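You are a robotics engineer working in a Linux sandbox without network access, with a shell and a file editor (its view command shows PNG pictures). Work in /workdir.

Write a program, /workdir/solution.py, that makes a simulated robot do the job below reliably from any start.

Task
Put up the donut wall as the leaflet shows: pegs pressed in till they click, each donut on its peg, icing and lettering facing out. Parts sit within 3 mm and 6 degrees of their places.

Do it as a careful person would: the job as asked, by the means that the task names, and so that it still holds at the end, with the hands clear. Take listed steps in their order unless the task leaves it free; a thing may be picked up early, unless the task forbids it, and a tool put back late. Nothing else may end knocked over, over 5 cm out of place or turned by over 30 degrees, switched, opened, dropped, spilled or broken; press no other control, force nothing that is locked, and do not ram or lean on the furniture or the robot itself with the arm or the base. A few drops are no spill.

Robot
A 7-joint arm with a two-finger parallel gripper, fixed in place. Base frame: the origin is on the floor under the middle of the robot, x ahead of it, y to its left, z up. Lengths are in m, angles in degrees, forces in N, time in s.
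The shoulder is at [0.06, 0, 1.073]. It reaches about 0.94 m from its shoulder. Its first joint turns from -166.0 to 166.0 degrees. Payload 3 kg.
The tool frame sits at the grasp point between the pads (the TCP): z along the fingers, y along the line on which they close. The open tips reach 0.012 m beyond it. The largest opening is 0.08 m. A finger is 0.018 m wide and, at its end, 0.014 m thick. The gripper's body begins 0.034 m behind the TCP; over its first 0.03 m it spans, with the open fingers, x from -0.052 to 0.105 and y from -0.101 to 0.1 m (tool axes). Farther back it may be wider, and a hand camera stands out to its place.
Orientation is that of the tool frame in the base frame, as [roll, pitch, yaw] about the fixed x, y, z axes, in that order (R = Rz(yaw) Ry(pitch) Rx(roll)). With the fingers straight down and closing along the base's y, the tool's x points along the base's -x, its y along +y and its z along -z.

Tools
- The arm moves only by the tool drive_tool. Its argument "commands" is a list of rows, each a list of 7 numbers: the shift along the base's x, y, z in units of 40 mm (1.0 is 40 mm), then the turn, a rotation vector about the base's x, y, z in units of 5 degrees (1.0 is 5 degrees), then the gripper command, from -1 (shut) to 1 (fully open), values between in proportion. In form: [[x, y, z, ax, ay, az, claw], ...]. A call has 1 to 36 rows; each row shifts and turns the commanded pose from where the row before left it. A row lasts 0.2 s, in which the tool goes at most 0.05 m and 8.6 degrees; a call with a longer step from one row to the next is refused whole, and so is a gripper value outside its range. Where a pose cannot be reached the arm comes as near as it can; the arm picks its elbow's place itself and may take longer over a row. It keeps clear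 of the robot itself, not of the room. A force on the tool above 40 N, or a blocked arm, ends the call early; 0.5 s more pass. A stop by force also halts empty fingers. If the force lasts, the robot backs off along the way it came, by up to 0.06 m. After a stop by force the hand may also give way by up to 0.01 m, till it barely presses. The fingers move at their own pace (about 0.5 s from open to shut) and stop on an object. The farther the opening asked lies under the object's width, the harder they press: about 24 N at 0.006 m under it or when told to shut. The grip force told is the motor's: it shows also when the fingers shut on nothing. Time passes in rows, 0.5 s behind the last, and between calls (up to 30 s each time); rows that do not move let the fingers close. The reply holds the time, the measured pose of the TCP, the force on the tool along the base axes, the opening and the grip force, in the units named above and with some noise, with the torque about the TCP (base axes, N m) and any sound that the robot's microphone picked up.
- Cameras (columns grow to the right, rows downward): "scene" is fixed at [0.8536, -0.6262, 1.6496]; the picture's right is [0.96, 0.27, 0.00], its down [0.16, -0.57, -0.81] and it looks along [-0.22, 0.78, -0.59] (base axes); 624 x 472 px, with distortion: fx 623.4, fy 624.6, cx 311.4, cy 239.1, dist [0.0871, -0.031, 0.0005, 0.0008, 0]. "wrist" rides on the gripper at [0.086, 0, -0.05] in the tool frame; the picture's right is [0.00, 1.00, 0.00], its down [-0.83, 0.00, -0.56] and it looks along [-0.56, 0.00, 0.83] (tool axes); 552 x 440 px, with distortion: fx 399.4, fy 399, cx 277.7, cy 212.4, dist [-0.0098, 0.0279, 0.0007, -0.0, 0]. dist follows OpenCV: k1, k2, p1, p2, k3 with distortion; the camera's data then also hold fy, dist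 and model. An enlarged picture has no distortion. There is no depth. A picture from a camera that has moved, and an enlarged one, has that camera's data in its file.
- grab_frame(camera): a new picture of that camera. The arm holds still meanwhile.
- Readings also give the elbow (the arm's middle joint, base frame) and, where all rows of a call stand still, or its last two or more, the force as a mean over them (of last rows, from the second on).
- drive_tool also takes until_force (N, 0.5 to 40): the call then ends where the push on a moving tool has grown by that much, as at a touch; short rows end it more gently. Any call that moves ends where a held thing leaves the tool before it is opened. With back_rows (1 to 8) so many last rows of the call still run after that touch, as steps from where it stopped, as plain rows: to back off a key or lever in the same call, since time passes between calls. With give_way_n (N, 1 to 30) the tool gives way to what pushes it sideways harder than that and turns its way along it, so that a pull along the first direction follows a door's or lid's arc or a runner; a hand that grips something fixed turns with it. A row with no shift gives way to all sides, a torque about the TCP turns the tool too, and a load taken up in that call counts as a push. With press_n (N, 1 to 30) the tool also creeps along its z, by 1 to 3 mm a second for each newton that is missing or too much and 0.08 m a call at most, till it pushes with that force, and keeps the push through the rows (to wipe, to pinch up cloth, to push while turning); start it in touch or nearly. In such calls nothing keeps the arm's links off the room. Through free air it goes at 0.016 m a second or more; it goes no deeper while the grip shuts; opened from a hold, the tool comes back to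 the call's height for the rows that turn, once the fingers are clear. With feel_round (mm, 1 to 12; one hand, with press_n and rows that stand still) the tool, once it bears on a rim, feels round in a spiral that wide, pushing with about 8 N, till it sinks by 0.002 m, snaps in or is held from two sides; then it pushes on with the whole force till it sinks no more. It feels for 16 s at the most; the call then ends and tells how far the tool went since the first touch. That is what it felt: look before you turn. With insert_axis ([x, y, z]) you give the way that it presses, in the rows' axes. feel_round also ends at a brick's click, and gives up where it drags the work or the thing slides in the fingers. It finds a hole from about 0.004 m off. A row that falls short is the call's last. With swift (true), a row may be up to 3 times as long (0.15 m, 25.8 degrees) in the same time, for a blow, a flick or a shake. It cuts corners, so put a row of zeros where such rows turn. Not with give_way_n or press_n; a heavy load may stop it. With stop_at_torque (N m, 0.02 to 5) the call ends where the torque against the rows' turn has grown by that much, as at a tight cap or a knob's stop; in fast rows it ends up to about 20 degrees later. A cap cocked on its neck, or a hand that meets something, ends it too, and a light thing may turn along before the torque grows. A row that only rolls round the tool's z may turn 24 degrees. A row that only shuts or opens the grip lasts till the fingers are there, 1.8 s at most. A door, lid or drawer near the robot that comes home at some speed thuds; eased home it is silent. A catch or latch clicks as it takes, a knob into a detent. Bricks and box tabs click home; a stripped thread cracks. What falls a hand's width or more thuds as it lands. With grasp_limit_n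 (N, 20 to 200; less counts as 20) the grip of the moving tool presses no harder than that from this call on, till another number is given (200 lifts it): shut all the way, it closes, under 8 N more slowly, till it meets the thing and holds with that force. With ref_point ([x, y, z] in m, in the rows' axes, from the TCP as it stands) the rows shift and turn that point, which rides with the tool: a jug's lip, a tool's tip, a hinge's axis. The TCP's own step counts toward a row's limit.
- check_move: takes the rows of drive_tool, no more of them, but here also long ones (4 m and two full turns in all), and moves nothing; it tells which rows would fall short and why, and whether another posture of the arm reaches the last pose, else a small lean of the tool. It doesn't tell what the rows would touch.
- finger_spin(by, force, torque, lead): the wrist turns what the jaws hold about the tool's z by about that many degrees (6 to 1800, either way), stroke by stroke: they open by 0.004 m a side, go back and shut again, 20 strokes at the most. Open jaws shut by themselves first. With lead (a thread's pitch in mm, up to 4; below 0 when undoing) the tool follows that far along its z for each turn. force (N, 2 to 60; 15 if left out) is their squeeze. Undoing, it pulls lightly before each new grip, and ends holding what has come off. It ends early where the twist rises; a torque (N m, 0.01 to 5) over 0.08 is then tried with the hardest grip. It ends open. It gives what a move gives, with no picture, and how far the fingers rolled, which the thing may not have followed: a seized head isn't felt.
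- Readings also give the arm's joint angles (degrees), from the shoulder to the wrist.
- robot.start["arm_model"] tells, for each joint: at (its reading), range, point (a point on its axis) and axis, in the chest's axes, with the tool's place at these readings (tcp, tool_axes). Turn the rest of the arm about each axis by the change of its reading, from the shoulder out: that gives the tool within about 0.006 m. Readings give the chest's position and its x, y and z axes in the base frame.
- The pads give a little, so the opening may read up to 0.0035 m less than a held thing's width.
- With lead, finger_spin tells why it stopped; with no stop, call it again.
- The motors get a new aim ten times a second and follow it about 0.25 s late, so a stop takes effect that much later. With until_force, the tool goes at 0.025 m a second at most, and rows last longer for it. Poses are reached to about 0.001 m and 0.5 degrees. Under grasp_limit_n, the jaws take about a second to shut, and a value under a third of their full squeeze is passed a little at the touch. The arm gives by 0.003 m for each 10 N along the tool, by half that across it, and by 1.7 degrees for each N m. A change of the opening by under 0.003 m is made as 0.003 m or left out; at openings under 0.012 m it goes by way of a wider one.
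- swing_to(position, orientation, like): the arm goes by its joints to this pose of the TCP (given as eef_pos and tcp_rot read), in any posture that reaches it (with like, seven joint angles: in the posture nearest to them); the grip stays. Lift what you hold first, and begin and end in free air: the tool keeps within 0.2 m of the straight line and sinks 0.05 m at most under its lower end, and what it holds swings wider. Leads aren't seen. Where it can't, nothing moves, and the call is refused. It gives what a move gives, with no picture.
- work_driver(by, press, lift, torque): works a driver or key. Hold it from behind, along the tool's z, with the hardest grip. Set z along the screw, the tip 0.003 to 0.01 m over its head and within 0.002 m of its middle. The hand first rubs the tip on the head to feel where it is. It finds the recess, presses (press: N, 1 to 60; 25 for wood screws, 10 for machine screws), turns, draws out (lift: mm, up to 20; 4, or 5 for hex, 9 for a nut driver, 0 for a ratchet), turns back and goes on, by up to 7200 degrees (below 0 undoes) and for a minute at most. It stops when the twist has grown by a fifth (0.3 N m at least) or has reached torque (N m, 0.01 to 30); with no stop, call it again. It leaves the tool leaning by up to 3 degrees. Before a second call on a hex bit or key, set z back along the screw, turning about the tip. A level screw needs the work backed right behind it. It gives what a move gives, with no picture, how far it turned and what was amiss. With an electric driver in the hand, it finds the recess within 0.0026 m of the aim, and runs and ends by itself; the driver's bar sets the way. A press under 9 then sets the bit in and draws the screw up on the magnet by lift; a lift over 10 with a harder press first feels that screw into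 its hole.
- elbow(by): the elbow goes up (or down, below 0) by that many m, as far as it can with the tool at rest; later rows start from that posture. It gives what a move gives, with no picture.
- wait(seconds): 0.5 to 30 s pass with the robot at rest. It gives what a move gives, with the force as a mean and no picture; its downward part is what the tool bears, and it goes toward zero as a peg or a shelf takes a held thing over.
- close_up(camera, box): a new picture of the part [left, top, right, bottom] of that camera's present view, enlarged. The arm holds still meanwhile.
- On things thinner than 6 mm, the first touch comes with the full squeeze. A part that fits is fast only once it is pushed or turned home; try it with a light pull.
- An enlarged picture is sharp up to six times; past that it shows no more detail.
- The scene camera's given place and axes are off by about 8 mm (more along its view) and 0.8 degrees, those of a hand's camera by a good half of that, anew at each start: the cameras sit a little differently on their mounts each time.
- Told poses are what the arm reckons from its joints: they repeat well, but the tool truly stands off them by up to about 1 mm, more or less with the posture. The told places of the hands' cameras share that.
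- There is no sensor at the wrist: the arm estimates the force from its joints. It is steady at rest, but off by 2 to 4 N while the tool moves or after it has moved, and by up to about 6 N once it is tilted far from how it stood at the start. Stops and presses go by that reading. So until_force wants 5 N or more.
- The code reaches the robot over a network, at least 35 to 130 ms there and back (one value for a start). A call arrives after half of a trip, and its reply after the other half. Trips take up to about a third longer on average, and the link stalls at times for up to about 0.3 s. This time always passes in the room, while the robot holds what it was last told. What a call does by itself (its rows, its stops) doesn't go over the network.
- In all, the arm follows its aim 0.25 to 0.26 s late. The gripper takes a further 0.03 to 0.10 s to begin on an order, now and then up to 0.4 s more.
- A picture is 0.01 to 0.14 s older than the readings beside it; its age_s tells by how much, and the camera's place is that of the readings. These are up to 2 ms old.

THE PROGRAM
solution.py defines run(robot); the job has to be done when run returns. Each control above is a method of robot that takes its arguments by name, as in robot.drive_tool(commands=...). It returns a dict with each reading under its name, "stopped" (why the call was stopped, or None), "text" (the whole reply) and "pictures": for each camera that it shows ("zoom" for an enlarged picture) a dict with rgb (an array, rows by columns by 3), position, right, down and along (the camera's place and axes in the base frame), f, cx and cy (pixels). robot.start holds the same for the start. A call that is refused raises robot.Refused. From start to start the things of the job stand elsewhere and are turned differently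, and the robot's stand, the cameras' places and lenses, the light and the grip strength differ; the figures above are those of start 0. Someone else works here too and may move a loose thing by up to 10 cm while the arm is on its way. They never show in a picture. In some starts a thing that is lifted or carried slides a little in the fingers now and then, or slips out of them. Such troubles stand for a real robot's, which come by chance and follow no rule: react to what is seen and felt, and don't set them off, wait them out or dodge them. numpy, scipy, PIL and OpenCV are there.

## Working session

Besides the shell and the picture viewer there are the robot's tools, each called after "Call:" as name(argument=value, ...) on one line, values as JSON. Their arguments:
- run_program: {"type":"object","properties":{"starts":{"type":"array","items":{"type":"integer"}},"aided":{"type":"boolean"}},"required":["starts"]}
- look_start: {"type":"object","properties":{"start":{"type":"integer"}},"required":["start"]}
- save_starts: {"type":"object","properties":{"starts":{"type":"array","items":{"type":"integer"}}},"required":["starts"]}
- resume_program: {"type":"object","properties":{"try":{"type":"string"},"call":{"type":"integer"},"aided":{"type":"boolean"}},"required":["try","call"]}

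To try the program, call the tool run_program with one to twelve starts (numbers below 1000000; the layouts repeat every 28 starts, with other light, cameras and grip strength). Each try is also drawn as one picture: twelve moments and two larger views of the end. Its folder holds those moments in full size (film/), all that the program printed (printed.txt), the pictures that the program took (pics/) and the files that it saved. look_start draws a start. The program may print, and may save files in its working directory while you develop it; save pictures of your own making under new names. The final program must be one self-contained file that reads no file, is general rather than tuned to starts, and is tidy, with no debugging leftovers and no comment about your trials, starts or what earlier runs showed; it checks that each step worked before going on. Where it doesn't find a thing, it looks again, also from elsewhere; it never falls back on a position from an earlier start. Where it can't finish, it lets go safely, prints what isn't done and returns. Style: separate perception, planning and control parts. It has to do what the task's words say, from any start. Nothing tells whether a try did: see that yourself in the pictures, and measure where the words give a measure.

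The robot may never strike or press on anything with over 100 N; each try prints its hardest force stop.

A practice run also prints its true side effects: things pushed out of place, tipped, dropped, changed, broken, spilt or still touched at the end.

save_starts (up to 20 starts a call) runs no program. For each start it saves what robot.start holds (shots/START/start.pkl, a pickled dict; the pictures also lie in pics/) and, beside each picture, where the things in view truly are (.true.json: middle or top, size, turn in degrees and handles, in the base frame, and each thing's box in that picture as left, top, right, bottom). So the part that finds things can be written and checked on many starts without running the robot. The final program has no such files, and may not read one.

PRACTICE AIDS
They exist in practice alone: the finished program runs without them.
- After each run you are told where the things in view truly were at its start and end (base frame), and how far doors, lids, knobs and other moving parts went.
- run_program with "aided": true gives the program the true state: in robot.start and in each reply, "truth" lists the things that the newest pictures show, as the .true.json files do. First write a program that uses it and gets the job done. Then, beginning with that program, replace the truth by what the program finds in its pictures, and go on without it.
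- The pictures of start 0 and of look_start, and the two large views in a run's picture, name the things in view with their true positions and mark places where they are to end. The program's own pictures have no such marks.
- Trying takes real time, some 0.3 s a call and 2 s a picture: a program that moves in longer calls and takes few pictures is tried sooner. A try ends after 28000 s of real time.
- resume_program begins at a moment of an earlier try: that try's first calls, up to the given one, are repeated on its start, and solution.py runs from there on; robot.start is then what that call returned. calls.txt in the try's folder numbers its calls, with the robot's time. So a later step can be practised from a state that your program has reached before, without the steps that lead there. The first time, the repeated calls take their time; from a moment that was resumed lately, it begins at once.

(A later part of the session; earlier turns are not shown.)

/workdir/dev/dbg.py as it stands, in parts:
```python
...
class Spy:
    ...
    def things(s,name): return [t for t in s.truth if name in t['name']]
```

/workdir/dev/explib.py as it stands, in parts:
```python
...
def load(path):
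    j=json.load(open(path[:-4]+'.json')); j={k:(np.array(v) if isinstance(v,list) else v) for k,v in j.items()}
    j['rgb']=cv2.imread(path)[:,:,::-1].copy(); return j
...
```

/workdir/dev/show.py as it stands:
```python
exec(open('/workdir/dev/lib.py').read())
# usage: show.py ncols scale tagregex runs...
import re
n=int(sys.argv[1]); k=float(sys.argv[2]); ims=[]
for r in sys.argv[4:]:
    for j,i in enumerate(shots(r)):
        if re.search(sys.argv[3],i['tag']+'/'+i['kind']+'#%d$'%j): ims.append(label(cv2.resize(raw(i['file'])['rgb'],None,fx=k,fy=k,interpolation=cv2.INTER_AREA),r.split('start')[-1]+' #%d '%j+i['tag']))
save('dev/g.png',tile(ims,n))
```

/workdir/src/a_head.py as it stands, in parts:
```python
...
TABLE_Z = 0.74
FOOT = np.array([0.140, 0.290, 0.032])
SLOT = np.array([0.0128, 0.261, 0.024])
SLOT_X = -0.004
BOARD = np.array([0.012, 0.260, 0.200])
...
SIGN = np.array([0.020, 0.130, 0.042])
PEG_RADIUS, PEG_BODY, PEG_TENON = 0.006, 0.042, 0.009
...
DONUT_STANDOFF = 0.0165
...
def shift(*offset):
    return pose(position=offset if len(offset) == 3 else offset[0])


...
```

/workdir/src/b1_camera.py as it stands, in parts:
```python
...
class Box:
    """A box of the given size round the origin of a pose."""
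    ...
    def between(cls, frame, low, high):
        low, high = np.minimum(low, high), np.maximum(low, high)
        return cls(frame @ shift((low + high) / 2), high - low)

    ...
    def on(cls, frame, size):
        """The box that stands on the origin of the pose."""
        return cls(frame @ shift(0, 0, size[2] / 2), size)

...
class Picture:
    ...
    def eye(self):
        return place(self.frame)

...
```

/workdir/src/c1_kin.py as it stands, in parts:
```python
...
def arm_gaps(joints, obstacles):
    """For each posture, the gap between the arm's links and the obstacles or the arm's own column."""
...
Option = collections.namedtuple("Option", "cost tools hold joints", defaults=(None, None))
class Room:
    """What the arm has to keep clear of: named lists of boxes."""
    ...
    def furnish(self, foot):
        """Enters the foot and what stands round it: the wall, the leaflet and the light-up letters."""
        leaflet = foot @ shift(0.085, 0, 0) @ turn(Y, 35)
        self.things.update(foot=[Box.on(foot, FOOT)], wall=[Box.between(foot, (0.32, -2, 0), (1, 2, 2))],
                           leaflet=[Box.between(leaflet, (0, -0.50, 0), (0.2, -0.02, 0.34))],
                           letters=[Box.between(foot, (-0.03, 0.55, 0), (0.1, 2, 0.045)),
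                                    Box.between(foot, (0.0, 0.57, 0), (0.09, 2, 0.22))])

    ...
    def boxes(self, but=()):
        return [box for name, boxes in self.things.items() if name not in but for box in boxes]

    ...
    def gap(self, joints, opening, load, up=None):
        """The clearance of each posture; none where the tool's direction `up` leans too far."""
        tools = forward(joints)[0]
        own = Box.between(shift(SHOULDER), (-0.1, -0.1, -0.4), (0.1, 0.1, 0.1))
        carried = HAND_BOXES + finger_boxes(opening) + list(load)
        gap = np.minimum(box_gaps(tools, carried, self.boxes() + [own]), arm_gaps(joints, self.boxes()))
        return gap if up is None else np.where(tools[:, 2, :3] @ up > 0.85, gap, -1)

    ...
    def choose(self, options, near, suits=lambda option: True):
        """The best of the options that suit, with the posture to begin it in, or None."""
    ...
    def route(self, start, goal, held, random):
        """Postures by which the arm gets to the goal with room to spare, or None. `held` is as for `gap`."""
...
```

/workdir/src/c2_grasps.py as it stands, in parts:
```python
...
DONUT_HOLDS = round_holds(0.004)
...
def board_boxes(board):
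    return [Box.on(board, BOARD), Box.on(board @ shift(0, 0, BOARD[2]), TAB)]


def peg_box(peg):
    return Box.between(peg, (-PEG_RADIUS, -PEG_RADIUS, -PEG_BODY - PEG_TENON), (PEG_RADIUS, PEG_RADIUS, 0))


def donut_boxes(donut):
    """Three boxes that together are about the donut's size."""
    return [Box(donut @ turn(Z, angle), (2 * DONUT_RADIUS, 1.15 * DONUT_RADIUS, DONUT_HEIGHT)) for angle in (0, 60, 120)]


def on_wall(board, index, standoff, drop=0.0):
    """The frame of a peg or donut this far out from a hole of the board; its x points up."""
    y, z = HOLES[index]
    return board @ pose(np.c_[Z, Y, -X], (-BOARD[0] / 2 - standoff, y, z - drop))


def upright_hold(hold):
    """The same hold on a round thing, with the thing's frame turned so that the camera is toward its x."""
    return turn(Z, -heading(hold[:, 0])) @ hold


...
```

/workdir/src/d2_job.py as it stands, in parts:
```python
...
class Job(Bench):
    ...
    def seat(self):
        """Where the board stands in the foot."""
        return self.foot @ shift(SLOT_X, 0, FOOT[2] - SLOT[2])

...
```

```bash
cd /workdir && grep -n '##' runs/016_start12/log.txt | cut -c1-220 | head -80; ls runs/016_start12 runs/016_start12/film
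```

```text
35:## foot refit 1.0 [-0.1868  0.9805 -0.0982]
45:## board miss [-0.8959  0.3315  1.1027]
54:## sign refit 0.8936170212765957 [ 0.7552 -0.5359  0.    ]
72:## sign miss [ 0.7157 -0.6884  0.7997]
77:## wall 0.9051724137931034 [ 0.0015 -0.0006  0.    ] [ 0.     -0.4782  0.0581]
102:## peg 0 True [-2.3  1.2 -3. ]
127:## peg 1 True [-2.   0.1 -2.5]
153:## peg 2 True [-2.4  1.4 -2. ]
179:## peg 5 True [-1.2  2.8 -2.5]
203:## peg 4 True [-0.4  0.8 -2.5]
230:## peg 3 True [-1.   1.4 -3.5]
239:## wall 0.9655172413793104 [ 0.0012 -0.0007  0.    ] [ 0.     -0.6013 -0.0633]
246:## donut pink 0.6044776119402985 [0.4953 0.0984 0.758 ] 8.4
282:## donut brown 0.7538461538461538 [0.5571 0.2377 0.7567] 1.7
313:## donut white 0.6771653543307087 [0.4232 0.2109 0.7565] 15.4
349:## donut white 0.8046875 [0.5653 0.3345 0.7531] 8.4
371:## hang_donut(3,): the donut is out of reach
377:## donut white 0.8307692307692308 [0.2777 0.3547 0.7516] 2.5
413:## donut pink 0.7286821705426356 [0.7205 0.1946 0.7557] 13.7
437:## hang_donut(4,): the donut is out of reach
443:## donut pink 0.6923076923076923 [0.2763 0.3552 0.7514] 3.9
475:## donut brown 0.7633587786259542 [0.5582 0.2385 0.7558] 0.9
488:## hang_donut(5,): found no way for the arm
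489:## FAIL Traceback (most recent call last):
runs/016_start12:
calls.txt
film
film.png
index.json
log.txt
pics
printed.txt
solution.py
state.json

runs/016_start12/film:
00_0s.png
01_22s.png
02_60s.png
03_83s.png
04_121s.png
05_155s.png
06_230s.png
07_287s.png
08_395s.png
09_495s.png
10_647s.png
11_715s.png
```

```bash
cd /workdir && sed -n 78,156p runs/016_start12/log.txt | cut -c1-250; python dev/show.py 4 0.8 '#(20|21|22|24|25|26|28|29|30|34|38|42)\b' runs/016_start12
```

```text
73 swing_to  t 108 p [0.2717, 0.4622, 1.1214] F [1.9, 0.1, -1.2] op 0.0500 g 0.0 q [106, -26, -38, 141, -35, 37, -59]  
74 swing_to  t 110 p [0.1495, 0.5152, 1.1524] F [3.1, 0.2, -0.2] op 0.0500 g 0.0 q [115, -27, -39, 145, -51, 14, -143]  
75 PIC #17 press_peg>take_peg>find_the_pegs>survey>view
76 swing_to  t 113 p [0.1609, 0.4985, 1.0138] F [3.7, -0.5, -1.8] op 0.0500 g 0.0 q [126, -13, -48, 143, -23, 30, -73]  
77 swing_to  t 116 p [0.1464, 0.4461, 0.9317] F [0.0, -0.1, -3.1] op 0.0500 g 0.0 q [134, -1, -55, 141, 0, 46, 0]  
78 PIC #18 press_peg>take_peg>find_the_pegs>close_views>view
79 swing_to  t 119 p [0.1564, 0.4268, 0.8454] F [3.2, -0.6, -1.6] op 0.0500 g 0.0 q [107, 9, -28, 149, 11, 23, -40]  
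80 PIC #19 press_peg>take_peg
81 drive_tool  t 121 p [0.1557, 0.426, 0.8199] F [0.9, -1.4, 0.1] op 0.0301 g 0.2 q [105, 14, -24, 149, 17, 20, -44]  
82 drive_tool {'until_force': 9} t 123 p [0.1553, 0.4266, 0.79] F [3.7, -0.9, -2.1] op 0.0301 g 0.1 q [101, 19, -19, 147, 23, 16, -49]  
83 drive_tool  t 124 p [0.1554, 0.4265, 0.7899] F [3.8, -0.9, -2.1] op 0.0301 g 0.1 q [101, 19, -19, 147, 23, 16, -49]  
84 drive_tool  t 125 p [0.1554, 0.4266, 0.79] F [3.0, -1.1, -1.2] op 0.0110 g 27.8 q [101, 19, -19, 147, 23, 16, -49]  
85 PIC #20 press_peg>take_peg
86 drive_tool  t 127 p [0.1554, 0.4267, 0.8098] F [1.3, 0.6, -3.0] op 0.0110 g 27.9 q [103, 16, -22, 148, 19, 18, -46]  
87 drive_tool  t 128 p [0.1554, 0.4266, 0.8548] F [2.2, 0.4, -1.2] op 0.0110 g 28.6 q [106, 7, -28, 149, 8, 25, -38]  
88 swing_to  t 130 p [0.2553, 0.3372, 0.8593] F [1.4, 0.9, -0.4] op 0.0110 g 28.1 q [103, 1, -40, 155, -45, 31, -11]  
89 swing_to  t 133 p [0.2884, 0.4593, 0.91] F [3.3, 1.7, 3.0] op 0.0110 g 28.3 q [101, 16, -26, 153, -147, 73, -2]  
90 PIC #21 press_peg
91 drive_tool  t 135 p [0.3149, 0.4847, 0.9086] F [3.9, 2.0, 2.9] op 0.0110 g 28.7 q [98, 19, -26, 147, -150, 70, -1]  
92 drive_tool  t 136 p [0.3149, 0.4847, 0.9072] F [4.3, 1.1, 2.2] op 0.0110 g 27.6 q [98, 20, -26, 146, -149, 70, -1]  
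93 drive_tool  t 136 p [0.3152, 0.4847, 0.9085] F [4.7, 1.6, 2.3] op 0.0110 g 28.1 q [98, 19, -26, 146, -150, 70, -1]  
94 drive_tool  t 137 p [0.3151, 0.4847, 0.9084] F [4.8, 1.6, 2.2] op 0.0110 g 27.6 q [98, 19, -26, 146, -150, 70, -1]  
95 drive_tool  t 139 p [0.323, 0.4936, 0.9075] F [-1.4, -4.1, 3.1] op 0.0110 g 28.4 q [98, 21, -26, 144, -150, 69, 0]  
96 drive_tool {'press_n': 8, 'feel_round': 3} t 146 p [0.3299, 0.4979, 0.905] F [1.8, 0.4, 1.7] op 0.0112 g 28.3 q [96, 21, -26, 143, -152, 68, 0] stopped in row 10: it sank and bears again, or is held from two sides; ['the tool went since the first 
## peg 0 True [-2.3  1.2 -3. ]
97 drive_tool  t 147 p [0.3287, 0.4968, 0.9051] F [2.6, 2.2, -0.3] op 0.0112 g 28.2 q [96, 21, -26, 144, -152, 68, 0]  
98 drive_tool  t 149 p [0.3287, 0.4968, 0.9051] F [2.7, 2.0, 0.4] op 0.0301 g 0.0 q [96, 21, -26, 144, -152, 68, 0]  
99 drive_tool  t 150 p [0.2727, 0.4405, 0.9091] F [3.1, 3.6, 2.6] op 0.0301 g 0.0 q [100, 13, -23, 157, -147, 75, -2]  
100 PIC #22 press_peg
101 swing_to  t 155 p [0.1657, 0.4838, 0.9551] F [1.3, 0.1, -1.4] op 0.0301 g 0.1 q [97, 0, -13, 141, -53, 41, -26]  
102 swing_to  t 157 p [0.1771, 0.4702, 0.8451] F [1.5, 0.9, -0.7] op 0.0301 g 0.1 q [77, 14, -1, 140, 1, 26, -34]  
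103 PIC #23 press_peg>take_peg
104 drive_tool  t 158 p [0.1761, 0.4705, 0.8201] F [0.9, -0.7, -2.5] op 0.0301 g 0.2 q [77, 17, -1, 140, 1, 23, -34]  
105 drive_tool {'until_force': 9} t 160 p [0.1761, 0.4706, 0.7895] F [0.9, -0.7, -1.4] op 0.0301 g 0.0 q [76, 22, 0, 139, 0, 19, -33]  
106 drive_tool  t 161 p [0.1761, 0.4706, 0.7896] F [0.9, -0.7, -1.6] op 0.0301 g 0.2 q [76, 22, 0, 139, 0, 19, -33]  
107 drive_tool  t 162 p [0.1766, 0.4696, 0.7903] F [0.0, -1.0, -1.8] op 0.0301 g 0.1 q [76, 22, 0, 139, 0, 19, -34]  
108 drive_tool  t 163 p [0.1762, 0.4709, 0.7903] F [1.6, -1.6, -2.0] op 0.0301 g 0.0 q [76, 22, 0, 139, 0, 19, -33]  
109 drive_tool  t 164 p [0.1764, 0.4698, 0.7903] F [1.7, -1.3, -1.3] op 0.0301 g 0.1 q [76, 22, 0, 139, 0, 19, -34]  
110 drive_tool  t 165 p [0.1764, 0.4698, 0.7904] F [1.7, -1.3, -1.1] op 0.0110 g 27.4 q [76, 22, 0, 139, 0, 19, -34]  
111 PIC #24 press_peg>take_peg
112 drive_tool  t 167 p [0.1761, 0.4696, 0.8101] F [0.7, 0.3, -2.1] op 0.0110 g 28.1 q [76, 19, 0, 140, 0, 21, -33]  
113 drive_tool  t 168 p [0.1762, 0.4697, 0.8555] F [0.3, -1.3, -2.7] op 0.0110 g 28.2 q [76, 12, 0, 141, 0, 28, -33]  
114 swing_to  t 170 p [0.2417, 0.2354, 0.8554] F [3.4, 1.6, -0.3] op 0.0110 g 27.8 q [72, -2, -6, 159, -39, 53, -25]  
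115 swing_to  t 172 p [0.3565, 0.2646, 0.8814] F [3.4, 2.3, 2.6] op 0.0110 g 28.6 q [90, 7, -25, 159, -100, 65, -9]  
116 swing_to  t 174 p [0.3486, 0.3981, 0.9102] F [2.7, 2.9, 2.6] op 0.0110 g 28.3 q [104, 15, -41, 158, -160, 75, 6]  
117 PIC #25 press_peg
118 drive_tool  t 176 p [0.3749, 0.4243, 0.9087] F [3.7, 1.8, 1.8] op 0.0110 g 27.6 q [102, 20, -40, 152, -161, 72, 8]  
119 drive_tool  t 178 p [0.3829, 0.4328, 0.9087] F [-2.4, -3.8, 4.3] op 0.0110 g 28.3 q [101, 21, -40, 149, -161, 71, 8]  
120 drive_tool {'press_n': 8, 'feel_round': 3} t 188 p [0.3893, 0.4386, 0.9058] F [2.1, -1.7, 5.5] op 0.0112 g 28.2 q [99, 22, -39, 148, -162, 69, 8] stopped in row 10: it sank and bears again, or is held from two sides; ['the tool went since the fir
## peg 1 True [-2.   0.1 -2.5]
121 drive_tool  t 189 p [0.3888, 0.4382, 0.9057] F [4.2, 0.1, 3.1] op 0.0112 g 28.0 q [99, 22, -38, 148, -161, 69, 8]  
122 drive_tool  t 190 p [0.3888, 0.4383, 0.9058] F [3.4, 1.0, 3.4] op 0.0301 g 0.0 q [99, 22, -38, 148, -161, 69, 8]  
123 drive_tool  t 191 p [0.3316, 0.382, 0.9092] F [3.9, 2.1, 2.3] op 0.0301 g 0.0 q [102, 11, -38, 162, -159, 76, 3]  
124 PIC #26 press_peg
125 swing_to  t 196 p [0.3153, 0.3262, 0.8948] F [0.7, 2.6, 0.7] op 0.0301 g 0.0 q [96, 7, -22, 152, -86, 64, -31]  
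126 swing_to  t 198 p [0.1307, 0.3967, 0.8911] F [1.5, -1.5, -1.5] op 0.0301 g 0.2 q [94, 3, -11, 143, -13, 52, -65]  
127 swing_to  t 200 p [0.1988, 0.5134, 0.8457] F [2.5, -0.2, -2.8] op 0.0301 g 0.1 q [71, 19, 3, 131, -2, 30, -78]  
128 PIC #27 press_peg>take_peg
129 drive_tool  t 201 p [0.1972, 0.5131, 0.8206] F [2.5, -1.6, 0.7] op 0.0301 g 0.0 q [71, 22, 3, 131, -2, 27, -77]  
130 drive_tool {'until_force': 9} t 203 p [0.1973, 0.5131, 0.79] F [2.1, -1.1, -0.7] op 0.0301 g 0.1 q [71, 27, 3, 130, -3, 23, -77]  
131 drive_tool  t 204 p [0.1972, 0.513, 0.7901] F [2.2, -1.0, -0.5] op 0.0301 g 0.1 q [71, 27, 3, 130, -3, 23, -77]  
132 drive_tool  t 204 p [0.1972, 0.513, 0.7902] F [2.0, -2.0, -0.9] op 0.0112 g 27.8 q [71, 27, 3, 130, -3, 23, -77]  
133 PIC #28 press_peg>take_peg
134 drive_tool  t 206 p [0.1969, 0.5125, 0.8099] F [0.5, -2.7, -1.7] op 0.0112 g 28.3 q [71, 24, 4, 131, -3, 25, -77]  
135 drive_tool  t 208 p [0.1967, 0.5125, 0.8549] F [1.7, -0.1, -2.3] op 0.0112 g 27.7 q [70, 18, 5, 131, -2, 31, -77]  
136 swing_to  t 211 p [0.0794, 0.4796, 1.0726] F [2.4, -2.3, -2.3] op 0.0112 g 28.0 q [103, -20, -24, 148, 67, 40, -84]  
137 swing_to  t 213 p [0.2894, 0.4188, 1.0829] F [5.5, 0.2, 0.8] op 0.0112 g 27.8 q [106, -32, -60, 155, 112, 46, -78]  
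138 swing_to  t 215 p [0.406, 0.2866, 0.9243] F [4.1, 1.3, 1.0] op 0.0112 g 27.9 q [115, -46, -98, 161, 157, 48, -71]  
139 swing_to  t 216 p [0.4086, 0.3388, 0.9096] F [2.9, 1.9, 2.8] op 0.0112 g 27.7 q [127, -68, -112, 156, 154, 60, -57]  
140 PIC #29 press_peg
141 drive_tool  t 218 p [0.4347, 0.3648, 0.9086] F [5.3, 1.3, 0.7] op 0.0112 g 27.8 q [132, -69, -111, 150, 156, 59, -58]  
142 drive_tool  t 219 p [0.4345, 0.3647, 0.9077] F [6.0, 1.8, 2.2] op 0.0112 g 28.1 q [133, -69, -112, 150, 156, 59, -57]  
143 drive_tool  t 221 p [0.443, 0.373, 0.9081] F [-3.5, -6.3, 3.6] op 0.0112 g 28.3 q [134, -69, -111, 148, 157, 59, -57]  
144 drive_tool {'press_n': 8, 'feel_round': 3} t 230 p [0.4475, 0.3757, 0.905] F [2.4, -1.2, 2.9] op 0.0112 g 28.5 q [135, -69, -111, 147, 158, 58, -57] stopped in row 10: it sank and bears again, or is held from two sides; ['the tool went since the 
145 drive_tool {'press_n': 10} t 233 p [0.4503, 0.3783, 0.905] F [-3.6, -8.2, 3.0] op 0.0112 g 28.4 q [136, -69, -111, 146, 159, 58, -57]  ['heard: snap']
## peg 2 True [-2.4  1.4 -2. ]
146 drive_tool  t 234 p [0.4501, 0.3782, 0.9049] F [-2.1, -5.3, 2.5] op 0.0112 g 28.1 q [136, -69, -111, 146, 159, 58, -57]  
147 drive_tool  t 235 p [0.4497, 0.3776, 0.905] F [3.7, 1.2, 0.5] op 0.0302 g 0.1 q [136, -69, -111, 147, 158, 58, -57]  
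148 drive_tool  t 237 p [0.3953, 0.3232, 0.9095] F [4.3, 2.3, 2.0] op 0.0302 g 0.0 q [124, -65, -111, 160, 154, 61, -56]  
```

View /workdir/dev/g.png

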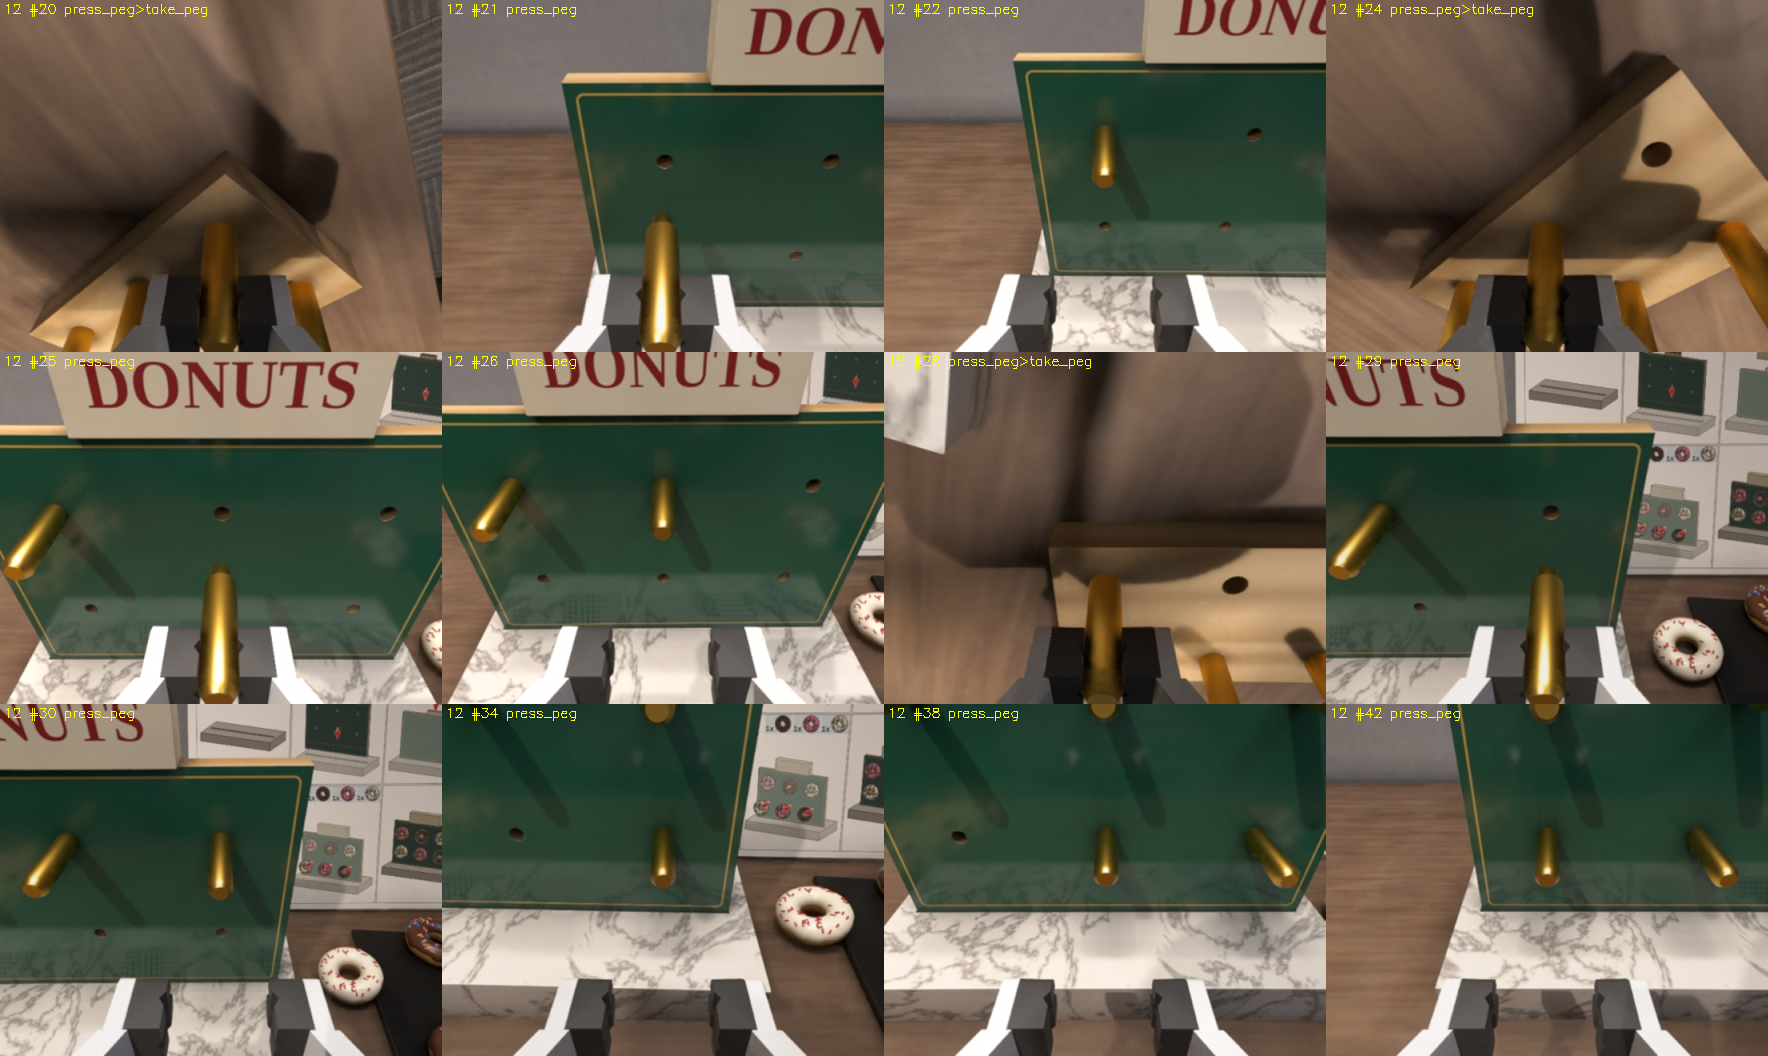

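```bash
cd /workdir && sed -n 468,520p runs/016_start12/log.txt | cut -c1-260; cat runs/016_start12/printed.txt | head -30; sed -n 246,282p runs/016_start12/log.txt | cut -c1-260
```

```text
447 swing_to  t 694 p [0.4309, 0.2413, 1.0094] F [2.4, 1.9, -1.2] op 0.0644 g 0.0 q [70, -25, -35, 158, -93, 36, -26]  
448 swing_to  t 696 p [0.5148, 0.0951, 0.8874] F [2.7, -1.0, -1.6] op 0.0644 g 0.0 q [62, 8, -45, 144, -37, 35, -8]  
449 swing_to  t 698 p [0.5602, 0.2401, 0.8351] F [3.8, -0.6, -0.3] op 0.0644 g 0.0 q [55, 28, -29, 122, 21, 39, -15]  
450 PIC #91 hang_donut>find_a_donut>close_views>view
451 swing_to  t 700 p [0.626, 0.2398, 0.911] F [1.5, -0.6, -0.6] op 0.0644 g 0.1 q [46, 23, -25, 117, 29, 40, -24]  
452 swing_to  t 702 p [0.5574, 0.241, 0.8348] F [2.8, 0.0, -2.5] op 0.0644 g 0.0 q [50, 26, -22, 125, 10, 33, -76]  
453 PIC #92 hang_donut>find_a_donut>close_views>view
## donut brown 0.7633587786259542 [0.5582 0.2385 0.7558] 0.9
454 swing_to  t 704 p [0.5584, 0.2388, 0.8199] F [2.1, -1.7, -2.0] op 0.0644 g 0.2 q [47, 27, -20, 126, 18, 30, -62]  
455 PIC #93 hang_donut>take_donut
456 drive_tool  t 705 p [0.5583, 0.2385, 0.7897] F [1.6, 0.8, 0.2] op 0.0706 g 0.0 q [45, 31, -18, 125, 20, 27, -63]  
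457 drive_tool {'until_force': 9} t 708 p [0.558, 0.2385, 0.759] F [1.5, 0.4, -1.1] op 0.0706 g 0.1 q [43, 35, -15, 124, 22, 24, -64]  
458 drive_tool  t 708 p [0.5581, 0.2385, 0.7592] F [1.4, 0.5, -1.0] op 0.0706 g 0.0 q [43, 35, -15, 124, 22, 24, -64]  
459 drive_tool  t 709 p [0.5579, 0.2383, 0.7603] F [1.1, 0.1, -2.2] op 0.0706 g 0.0 q [43, 35, -15, 124, 22, 24, -64]  
460 drive_tool  t 710 p [0.5587, 0.2385, 0.7597] F [3.8, -0.9, -1.6] op 0.0706 g 0.0 q [43, 35, -15, 124, 22, 24, -64]  
461 drive_tool  t 711 p [0.5586, 0.2386, 0.7598] F [3.6, -0.7, -1.8] op 0.0706 g 0.0 q [43, 35, -15, 124, 22, 24, -64]  
462 drive_tool  t 712 p [0.5576, 0.2387, 0.7598] F [2.7, 0.1, -0.7] op 0.0585 g 0.2 q [43, 35, -15, 124, 22, 24, -64]  
463 drive_tool  t 713 p [0.5576, 0.2386, 0.76] F [3.0, 0.1, -0.2] op 0.0500 g 3.4 q [43, 35, -15, 124, 22, 24, -64] stopped in row 1: the held thing left the tool; the commanded pose is  
464 PIC #94 hang_donut>take_donut
465 drive_tool  t 715 p [0.5576, 0.2385, 0.82] F [3.4, -1.6, -1.4] op 0.0495 g 1.6 q [46, 26, -19, 126, 17, 30, -61]  
## hang_donut(5,): found no way for the arm
## FAIL Traceback (most recent call last):
  File "solution.py", line 1669, in run
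    try: job.do()
         ~~~~~~^^
  File "solution.py", line 1631, in do
    self.attempt(self.hang_donut, index)
    ~~~~~~~~~~~~^^^^^^^^^^^^^^^^^^^^^^^^
  File "solution.py", line 1617, in attempt
    return step(*arguments)
  File "solution.py", line 1602, in hang_donut
    if not self.begin([Option(0, [before, home])]):
           ~~~~~~~~~~^^^^^^^^^^^^^^^^^^^^^^^^^^^^^
  File "solution.py", line 1143, in begin
    self.arm.travel(option.joints)
    ~~~~~~~~~~~~~~~^^^^^^^^^^^^^^^
  File "solution.py", line 1110, in travel
    raise Trouble("found no way for the arm")
<run_path>.Trouble: found no way for the arm

FAIL Trouble('found no way for the arm')
## donut pink 0.6044776119402985 [0.4953 0.0984 0.758 ] 8.4
234 swing_to  t 367 p [0.4869, 0.0934, 0.821] F [2.3, 0.0, -1.4] op 0.0302 g 0.0 q [50, 15, -30, 150, 48, 12, -70]  
235 PIC #47 hang_donut>take_donut
236 drive_tool  t 369 p [0.4904, 0.0962, 0.7917] F [1.5, 1.3, -1.9] op 0.0704 g 0.0 q [43, 21, -22, 146, 58, 11, -78]  
237 drive_tool {'until_force': 9} t 371 p [0.4939, 0.098, 0.7618] F [0.6, 0.0, -2.3] op 0.0704 g 0.1 q [38, 26, -15, 142, 67, 8, -86]  
238 drive_tool  t 372 p [0.4938, 0.098, 0.7619] F [0.5, 0.1, -2.4] op 0.0704 g 0.1 q [38, 26, -15, 143, 67, 8, -86]  
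239 drive_tool  t 372 p [0.4948, 0.0981, 0.7617] F [1.4, -0.8, -2.6] op 0.0704 g 0.0 q [38, 27, -15, 142, 67, 9, -86]  
240 drive_tool  t 373 p [0.4957, 0.0982, 0.7618] F [2.5, 0.1, -2.8] op 0.0583 g 0.1 q [38, 27, -15, 142, 66, 9, -86]  
241 drive_tool  t 374 p [0.4952, 0.0982, 0.762] F [1.2, 0.0, -1.6] op 0.0491 g 1.7 q [38, 27, -15, 142, 66, 9, -86] stopped in row 1: the held thing left the tool; the commanded pose is  
242 PIC #48 hang_donut>take_donut
243 drive_tool  t 377 p [0.4967, 0.0972, 0.8228] F [1.7, -1.1, -0.6] op 0.0490 g 1.2 q [49, 16, -30, 149, 45, 13, -68]  
244 swing_to  t 380 p [0.4973, 0.0966, 0.8825] F [2.5, -0.3, 0.9] op 0.0490 g 1.4 q [48, 2, -34, 152, 12, 18, -43]  
245 swing_to  t 382 p [0.3479, 0.1702, 0.8292] F [2.8, -0.5, -2.5] op 0.0490 g 1.0 q [66, 6, -22, 156, -50, 46, -25]  
246 swing_to  t 385 p [0.3249, 0.3164, 0.8831] F [5.4, 3.1, 2.0] op 0.0491 g 1.5 q [87, 10, -13, 159, -112, 73, -9]  
247 swing_to  t 386 p [0.2881, 0.4574, 0.904] F [3.8, 2.6, 1.0] op 0.0491 g 1.4 q [100, 18, -24, 153, -147, 78, 0]  
248 PIC #49 hang_donut
249 drive_tool  t 387 p [0.3078, 0.4765, 0.9034] F [4.5, 1.8, 1.4] op 0.0490 g 1.6 q [98, 21, -24, 148, -148, 76, 0]  
250 drive_tool  t 388 p [0.3076, 0.4763, 0.9048] F [3.6, 0.7, 2.0] op 0.0490 g 1.7 q [98, 20, -24, 148, -149, 75, 0]  
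251 drive_tool  t 389 p [0.3074, 0.4777, 0.9037] F [4.1, 2.7, 2.2] op 0.0490 g 1.6 q [98, 21, -24, 148, -148, 76, 0]  
252 drive_tool  t 390 p [0.3075, 0.4764, 0.9036] F [3.9, 0.8, 0.7] op 0.0490 g 1.2 q [98, 21, -24, 148, -149, 76, 0]  
253 drive_tool  t 392 p [0.3369, 0.5061, 0.9043] F [4.1, 2.0, 1.2] op 0.0490 g 2.1 q [95, 24, -24, 142, -151, 72, 1]  
254 drive_tool  t 393 p [0.3368, 0.5061, 0.9034] F [4.8, 1.8, 3.1] op 0.0490 g 1.5 q [95, 24, -24, 142, -151, 72, 1]  
255 drive_tool  t 394 p [0.3368, 0.5062, 0.902] F [4.3, 2.2, 2.2] op 0.0490 g 1.2 q [95, 24, -24, 141, -151, 72, 1]  
256 drive_tool  t 395 p [0.3369, 0.5061, 0.9034] F [4.6, 0.1, 1.9] op 0.0490 g 1.7 q [95, 24, -24, 142, -151, 72, 1]  
257 drive_tool  t 395 p [0.3374, 0.5056, 0.9032] F [5.2, 1.7, 1.9] op 0.0490 g 2.0 q [95, 24, -24, 142, -151, 72, 1]  
258 PIC #50 hang_donut
259 drive_tool  t 397 p [0.3373, 0.5056, 0.9032] F [5.2, 1.5, 2.1] op 0.0641 g 0.1 q [95, 24, -24, 142, -151, 72, 1]  
260 drive_tool  t 398 p [0.2806, 0.4488, 0.9023] F [5.1, 3.0, 2.0] op 0.0641 g 0.0 q [99, 17, -22, 154, -146, 79, 0]  
261 PIC #51 hang_donut
262 swing_to  t 402 p [0.3596, 0.1889, 0.8683] F [4.3, 1.3, 0.0] op 0.0641 g 0.0 q [75, -2, -28, 159, -68, 50, 13]  
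263 swing_to  t 404 p [0.5208, 0.1303, 0.9072] F [1.4, -0.6, -3.4] op 0.0641 g 0.0 q [60, 11, -38, 133, -20, 50, -14]  
264 swing_to  t 406 p [0.5635, 0.2412, 0.8358] F [3.0, -0.9, -1.1] op 0.0641 g 0.1 q [47, 27, -21, 122, 15, 39, -10]  
265 PIC #52 hang_donut>find_a_donut>close_views>view
266 swing_to  t 408 p [0.6331, 0.1423, 0.8693] F [1.4, 0.7, -2.2] op 0.0641 g 0.1 q [44, 25, -29, 123, 15, 30, -33]  
267 swing_to  t 410 p [0.5618, 0.2431, 0.8357] F [2.9, -1.0, -2.2] op 0.0641 g 0.2 q [46, 25, -19, 124, 7, 34, -73]  
268 PIC #53 hang_donut>find_a_donut>close_views>view
## donut brown 0.7538461538461538 [0.5571 0.2377 0.7567] 1.7
```

```bash
cd /workdir && cat > dev/t21.py <<'E'
exec(open('/workdir/dev/lib.py').read())
foot=np.array(json.load(open('runs/016_start12/state.json'))['foot'])
room=Room(); room.furnish(foot); seat=foot@shift(SLOT_X,0,FOOT[2]-SLOT[2])
room.things['board']=board_boxes(seat)+[Box.on(seat@shift(0,0,BOARD[2]),SIGN)]
room.things['unseen']=[Box.between(np.eye(4), (-2, -2, 0), (2, 2, TABLE_Z + 0.022))]
room.things['hung']=[peg_box(on_wall(seat,i,PEG_BODY)) for i in range(6)]+[b for i in range(5) for b in donut_boxes(on_wall(seat,i,DONUT_STANDOFF))]
q=np.radians([46, 26, -19, 126, 17, 30, -61]); load=donut_boxes(shift(0,0,0.004))
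hold=upright_hold(DONUT_HOLDS[0][1])
for idx in range(6):
    before,home=(on_wall(seat,idx,o,0.001)@hold for o in (0.085,DONUT_STANDOFF))
    o=room.choose([Option(0,[before,home])],q); g=o.joints
    print(idx,np.degrees(g).round(),room.gap(np.array([q,g]),0.05,load), arm_gaps(g[None],room.boxes()))
    for s in range(3):
        t=time.time(); r=room.route(q,g,(0.05,load,None),np.random.default_rng(s)); print('   ',r and len(r),round(time.time()-t,1))
E
python dev/t21.py
```

```text
0 [ 104.   18.  -28.  153. -147.   76.    1.] [0.0483 0.033 ] [0.0372]
    3 2.3
    None 7.8
    3 1.2
1 [-43.  82.  63. 157. 152.  71. -71.] [0.0483 0.033 ] [0.0505]
    None 9.1
    None 9.7
    None 9.8
2 [-53.  71.  66. 156. 149.  61. -59.] [0.0483 0.033 ] [0.0733]
    None 9.7
    None 9.9
    None 10.9
3 [  91.   32.  -13.  147. -145.   85.    5.] [0.0483 0.015 ] [0.017]
    None 7.5
    3 1.7
    None 7.7
4 [ 107.   40.  -35.  151. -148.   83.   21.] [0.0483 0.015 ] [0.017]
    None 9.0
    None 8.8
    None 9.8
5 [-32.  59.  50. 152. 146.  77. -43.] [0.0483 0.015 ] [0.017]
    None 8.6
    None 9.0
    None 8.4
```

```bash
cd /workdir && grep -n -E 'op 0\.0(4[3-9]|5[0-5])[0-9] g ([1-9]|0\.[3-9])' runs/0*/log.txt | grep -v 016_ | cut -c1-200 | head -40; echo; grep -B1 -A3 'left the tool' runs/016_start12/log.txt | cut -c1-150; for r in runs/01[0-2]*; do echo $r; grep -i -E 'grip|dent' $r/printed.txt | head -12; done
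```

```text
240 drive_tool  t 373 p [0.4957, 0.0982, 0.7618] F [2.5, 0.1, -2.8] op 0.0583 g 0.1 q [38, 27, -15, 142, 66, 9, -86]  
241 drive_tool  t 374 p [0.4952, 0.0982, 0.762] F [1.2, 0.0, -1.6] op 0.0491 g 1.7 q [38, 27, -15, 142, 66, 9, -86] stopped in row 1: the held thing l
242 PIC #48 hang_donut>take_donut
243 drive_tool  t 377 p [0.4967, 0.0972, 0.8228] F [1.7, -1.1, -0.6] op 0.0490 g 1.2 q [49, 16, -30, 149, 45, 13, -68]  
244 swing_to  t 380 p [0.4973, 0.0966, 0.8825] F [2.5, -0.3, 0.9] op 0.0490 g 1.4 q [48, 2, -34, 152, 12, 18, -43]  
--
274 drive_tool  t 418 p [0.5575, 0.2377, 0.7607] F [4.0, -0.9, -0.6] op 0.0580 g 0.0 q [40, 34, -13, 124, 19, 24, -78]  
275 drive_tool  t 419 p [0.5575, 0.2377, 0.7608] F [4.0, -1.0, -0.6] op 0.0504 g 0.2 q [40, 34, -13, 124, 19, 24, -78] stopped in row 1: the held thin
276 PIC #55 hang_donut>take_donut
277 drive_tool  t 421 p [0.5572, 0.2373, 0.8211] F [1.1, -0.1, -2.3] op 0.0502 g 0.1 q [43, 26, -16, 126, 15, 30, -75]  
278 swing_to  t 445 p [0.4583, 0.1896, 1.1511] F [2.8, -1.0, -1.8] op 0.0502 g 0.0 q [38, -22, -12, 129, -4, 72, -61]  
--
304 drive_tool  t 479 p [0.4229, 0.2115, 0.7605] F [2.5, -0.7, -1.9] op 0.0581 g 0.1 q [-85, -39, 132, 145, 47, 20, -98]  
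305 drive_tool  t 480 p [0.4229, 0.2115, 0.7606] F [2.6, -0.8, -1.7] op 0.0488 g 2.3 q [-85, -39, 132, 145, 47, 20, -98] stopped in row 1: the held th
306 PIC #62 hang_donut>take_donut
307 drive_tool  t 482 p [0.4225, 0.2117, 0.8204] F [3.0, -1.0, -2.3] op 0.0486 g 2.1 q [-71, -34, 116, 149, 37, 26, -93]  
308 swing_to  t 484 p [0.4032, 0.2306, 0.8752] F [1.5, 0.2, -2.9] op 0.0486 g 1.4 q [-68, -4, 95, 154, 80, 38, -81]  
--
345 PIC #70 hang_donut>take_donut
346 drive_tool  t 547 p [0.5654, 0.3338, 0.7627] F [2.5, -1.6, -3.4] op 0.0500 g 0.7 q [-24, 66, 60, 110, -75, 50, -31] stopped in row 1: the held thi
347 drive_tool  t 549 p [0.5647, 0.3337, 0.818] F [2.9, -0.3, -2.4] op 0.0500 g 1.1 q [-28, 61, 65, 112, -69, 53, -33]  
348 swing_to  t 552 p [0.643, 0.3188, 0.8835] F [3.1, 0.1, -1.0] op 0.0500 g 1.0 q [-29, 57, 66, 106, -67, 49, -34]  
349 swing_to  t 554 p [0.5039, 0.1996, 0.8622] F [3.2, 1.3, -0.5] op 0.0500 g 1.1 q [-51, 38, 76, 143, -101, 53, 32]  
--
366 drive_tool  t 576 p [0.2775, 0.3544, 0.7557] F [2.4, -1.8, -1.6] op 0.0580 g 0.1 q [-15, 50, 59, 142, -83, 42, 23]  
367 drive_tool  t 577 p [0.2775, 0.3544, 0.7558] F [2.3, -1.7, -1.3] op 0.0490 g 2.7 q [-15, 50, 59, 142, -83, 42, 23] stopped in row 1: the held thin
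368 PIC #74 hang_donut>take_donut
369 drive_tool  t 580 p [0.278, 0.3542, 0.8158] F [2.8, -0.1, -1.2] op 0.0488 g 2.0 q [-24, 44, 71, 146, -72, 44, 16]  
370 swing_to  t 583 p [0.0348, 0.4233, 0.8789] F [2.8, -0.7, -3.1] op 0.0488 g 2.3 q [0, 40, 87, 150, -70, 46, 14]  
--
408 PIC #83 hang_donut>take_donut
409 drive_tool  t 637 p [0.721, 0.1936, 0.7645] F [1.3, -0.7, -1.5] op 0.0500 g 1.3 q [20, 49, -5, 94, 20, 36, 1] stopped in row 1: the held thing lef
410 drive_tool  t 639 p [0.7207, 0.1939, 0.821] F [2.3, -1.5, -0.5] op 0.0500 g 1.3 q [20, 42, -6, 96, 18, 40, 2]  
411 swing_to  t 643 p [0.6127, -0.0092, 0.9518] F [3.2, 1.7, -0.1] op 0.0500 g 1.0 q [12, 6, -13, 136, 16, 25, -12]  
412 swing_to  t 646 p [0.2772, 0.3543, 0.8769] F [2.0, -2.2, -2.1] op 0.0500 g 0.6 q [40, -2, 21, 160, 22, 11, -40]  
--
428 drive_tool  t 667 p [0.2763, 0.3553, 0.7551] F [2.2, 0.7, -1.5] op 0.0580 g 0.1 q [46, 23, 8, 149, -22, 8, -45]  
429 drive_tool  t 668 p [0.2763, 0.3554, 0.7553] F [2.4, 0.7, -1.9] op 0.0504 g 0.2 q [46, 23, 8, 149, -22, 8, -45] stopped in row 1: the held thing l
430 PIC #87 hang_donut>take_donut
431 drive_tool  t 670 p [0.2766, 0.355, 0.8151] F [2.6, -0.4, -2.8] op 0.0506 g 0.0 q [37, 12, 19, 152, -13, 17, -52]  
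432 swing_to  t 673 p [0.276, 0.2936, 0.9012] F [3.6, 1.9, -2.4] op 0.0506 g 0.0 q [54, -13, 4, 163, -52, 30, -41]  
--
462 drive_tool  t 712 p [0.5576, 0.2387, 0.7598] F [2.7, 0.1, -0.7] op 0.0585 g 0.2 q [43, 35, -15, 124, 22, 24, -64]  
463 drive_tool  t 713 p [0.5576, 0.2386, 0.76] F [3.0, 0.1, -0.2] op 0.0500 g 3.4 q [43, 35, -15, 124, 22, 24, -64] stopped in row 1: the held thing l
464 PIC #94 hang_donut>take_donut
465 drive_tool  t 715 p [0.5576, 0.2385, 0.82] F [3.4, -1.6, -1.4] op 0.0495 g 1.6 q [46, 26, -19, 126, 17, 30, -61]  
## hang_donut(5,): found no way for the arm
runs/010_start16
grip t 132.2 [0.458, 0.2951, 0.9059] [170.7, -90.0, 54.1] F [1.8, 2.4, -1.3] T [0.45, -0.22, -0.12] op 0.03 0.1 [114.8, -80.8, -112.5, 150.5, 144.3, 44.5, -62.5] None [] []
grip t 140.5 [0.5338, 0.0848, 1.0105] [179.9, -0.2, 150.1] F [0.3, 0.5, 0.6] T [0.06, 0.04, 0.02] op 0.07 0.1 [107.1, 36.9, -102.6, 133.4, 41.3, 63.2, 9.7] None [] []
grip t 146.1 [0.5339, 0.0849, 0.7608] [179.9, -0.2, 150.1] F [0.4, -0.2, 1.2] T [0.06, 0.11, 0.08] op 0.049 2.7 [70.6, 46.6, -52.6, 132.3, 69.9, 38.1, -6.5] stopped in row 1: the held thing left the tool; the commanded pose is now the measured one ['stopped in row 1: the held thing left the tool; the commanded pose is now the measured one'] []
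grip t 160.4 [0.4666, 0.303, 0.905] [111.5, -90.0, 113.5] F [0.9, 0.7, -1.1] T [0.38, -0.18, 0.03] op 0.0637 0.2 [117.3, -79.9, -112.1, 148.6, 144.8, 45.1, -61.1] None [] []
runs/011_start16
grip_force: 42.8
runs/012_start16
grip_force: 42.6
```

```bash
cd /workdir && sed -n 236,243p runs/016_start12/calls.txt | cut -c1-160; cat > solution.py <<'E'
def run(robot):
    def g(w):
        r=robot.drive_tool(commands=[[0,0,0,0,0,0,w/0.04-1]])
        a=(r['opening'],r['grip_force'],bool(r['stopped']))
        r=robot.wait(seconds=0.5)
        print('ask %.4f'%w,a,(r['opening'],r['grip_force']))
    for w in (0.052,0.051,0.050,0.049,0.049,0.048,0.048):
        g(0.057); g(w)
    g(0.057); g(0.053); g(0.050); g(0.049); g(0.057); g(0.054); g(0.051); g(0.048); g(0.057)
    g(0.047); g(0.057); g(0.050)
    g(0.07)
E
```

```text
236 368.6 s drive_tool
237 370.6 s drive_tool
238 371.5 s drive_tool
239 372.3 s drive_tool
240 373.3 s drive_tool
241 374.4 s drive_tool
242 374.6 s grab_frame
243 377.3 s drive_tool
```

Call:
resume_program(try="016_start12", call=239)

```text
start 12: the program ran to its end; ended at 430 s after 54 calls; force stops 0; side effects: none; picture: runs/017_start12/film.png
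truly, at the start (base frame, m): peg board middle [0.045, 0.64, 0.856], turned 63.0 degrees; donut sign middle [0.358, 0.709, 0.761], turned 112.0 degrees; pink ring donut middle [0.494, 0.098, 0.756], turned -144.0 degrees; brown ring donut middle [0.556, 0.237, 0.757], turned -49.0 degrees; white ring donut middle [0.564, 0.333, 0.754], turned 54.0 degrees; white ring donut middle [0.423, 0.211, 0.754], turned 71.0 degrees; pink ring donut middle [0.719, 0.194, 0.756], turned 42.0 degrees; brown ring donut middle [0.655, 0.29, 0.757], turned -156.0 degrees; donut peg middle [0.111, 0.446, 0.773], turned -26.0 degrees; donut peg middle [0.132, 0.489, 0.773], turned -26.0 degrees; donut peg middle [0.153, 0.533, 0.773], turned -26.0 degrees; donut peg middle [0.155, 0.425, 0.773], turned -26.0 degrees; donut peg middle [0.176, 0.468, 0.773], turned -26.0 degrees; donut peg middle [0.197, 0.512, 0.773], turned -26.0 degrees; slate platter middle [0.584, 0.205, 0.743], turned -49.0 degrees; marble foot middle [0.417, 0.467, 0.756], turned -45.0 degrees
truly, at the end (base frame, m): peg board middle [0.414, 0.463, 0.856], turned -45.0 degrees; donut sign middle [0.414, 0.463, 0.969], turned -45.0 degrees; pink ring donut middle [0.493, 0.096, 0.756], turned -150.0 degrees; brown ring donut middle [0.556, 0.237, 0.757], turned -49.0 degrees; white ring donut middle [0.564, 0.333, 0.754], turned 55.0 degrees; white ring donut middle [0.423, 0.211, 0.754], turned 72.0 degrees; pink ring donut middle [0.72, 0.194, 0.756], turned 42.0 degrees; brown ring donut middle [0.656, 0.291, 0.757], turned -156.0 degrees; donut peg middle [0.459, 0.387, 0.831], turned 136.0 degrees; donut peg middle [0.398, 0.447, 0.831], turned 135.0 degrees; donut peg middle [0.338, 0.507, 0.831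], turned 135.0 degrees; donut peg middle [0.338, 0.507, 0.906], turned 136.0 degrees; donut peg middle [0.398, 0.447, 0.906], turned 135.0 degrees; donut peg middle [0.458, 0.387, 0.905], turned -171.0 degrees; slate platter middle [0.585, 0.205, 0.743], turned -49.0 degrees; marble foot middle [0.417, 0.467, 0.756], turned -45.0 degrees
ask 0.0570 (0.0572, 0.1, False) (0.0572, 0.0)
ask 0.0520 (0.0504, 1.3, False) (0.0502, 0.5)
ask 0.0570 (0.0572, 0.0, False) (0.0572, 0.0)
ask 0.0510 (0.05, 1.4, False) (0.05, 0.6)
ask 0.0570 (0.0571, 0.1, False) (0.0571, 0.1)
ask 0.0500 (0.0491, 1.6, True) (0.0491, 1.5)
ask 0.0570 (0.0571, 0.0, False) (0.0571, 0.0)
ask 0.0490 (0.0475, 2.8, True) (0.0473, 2.4)
ask 0.0570 (0.0572, 0.1, False) (0.0572, 0.0)
ask 0.0490 (0.0473, 3.3, True) (0.0473, 2.1)
ask 0.0570 (0.0572, 0.2, False) (0.0572, 0.2)
ask 0.0480 (0.0475, 0.8, True) (0.0484, 1.2)
ask 0.0570 (0.0574, 0.1, False) (0.0574, 0.0)
ask 0.0480 (0.0477, 0.0, True) (0.0482, 1.3)
ask 0.0570 (0.0572, 0.0, False) (0.0572, 0.1)
ask 0.0530 (0.0533, 0.0, False) (0.0533, 0.0)
ask 0.0500 (0.0497, 2.0, False) (0.0493, 1.3)
ask 0.0490 (0.0493, 0.4, False) (0.0493, 0.6)
ask 0.0570 (0.0572, 0.1, False) (0.0572, 0.0)
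ask 0.0540 (0.0544, 0.1, False) (0.0544, 0.1)
ask 0.0510 (0.0493, 1.1, False) (0.0493, 1.0)
ask 0.0480 (0.0482, 0.2, True) (0.0425, 11.8)
ask 0.0570 (0.0569, 0.0, False) (0.0569, 0.0)
ask 0.0470 (0.0475, 2.0, False) (0.0475, 2.5)
ask 0.0570 (0.0574, 0.0, False) (0.0574, 0.1)
ask 0.0500 (0.0499, 1.3, True) (0.0499, 1.1)
ask 0.0700 (0.07, 0.0, False) (0.07, 0.1)
```

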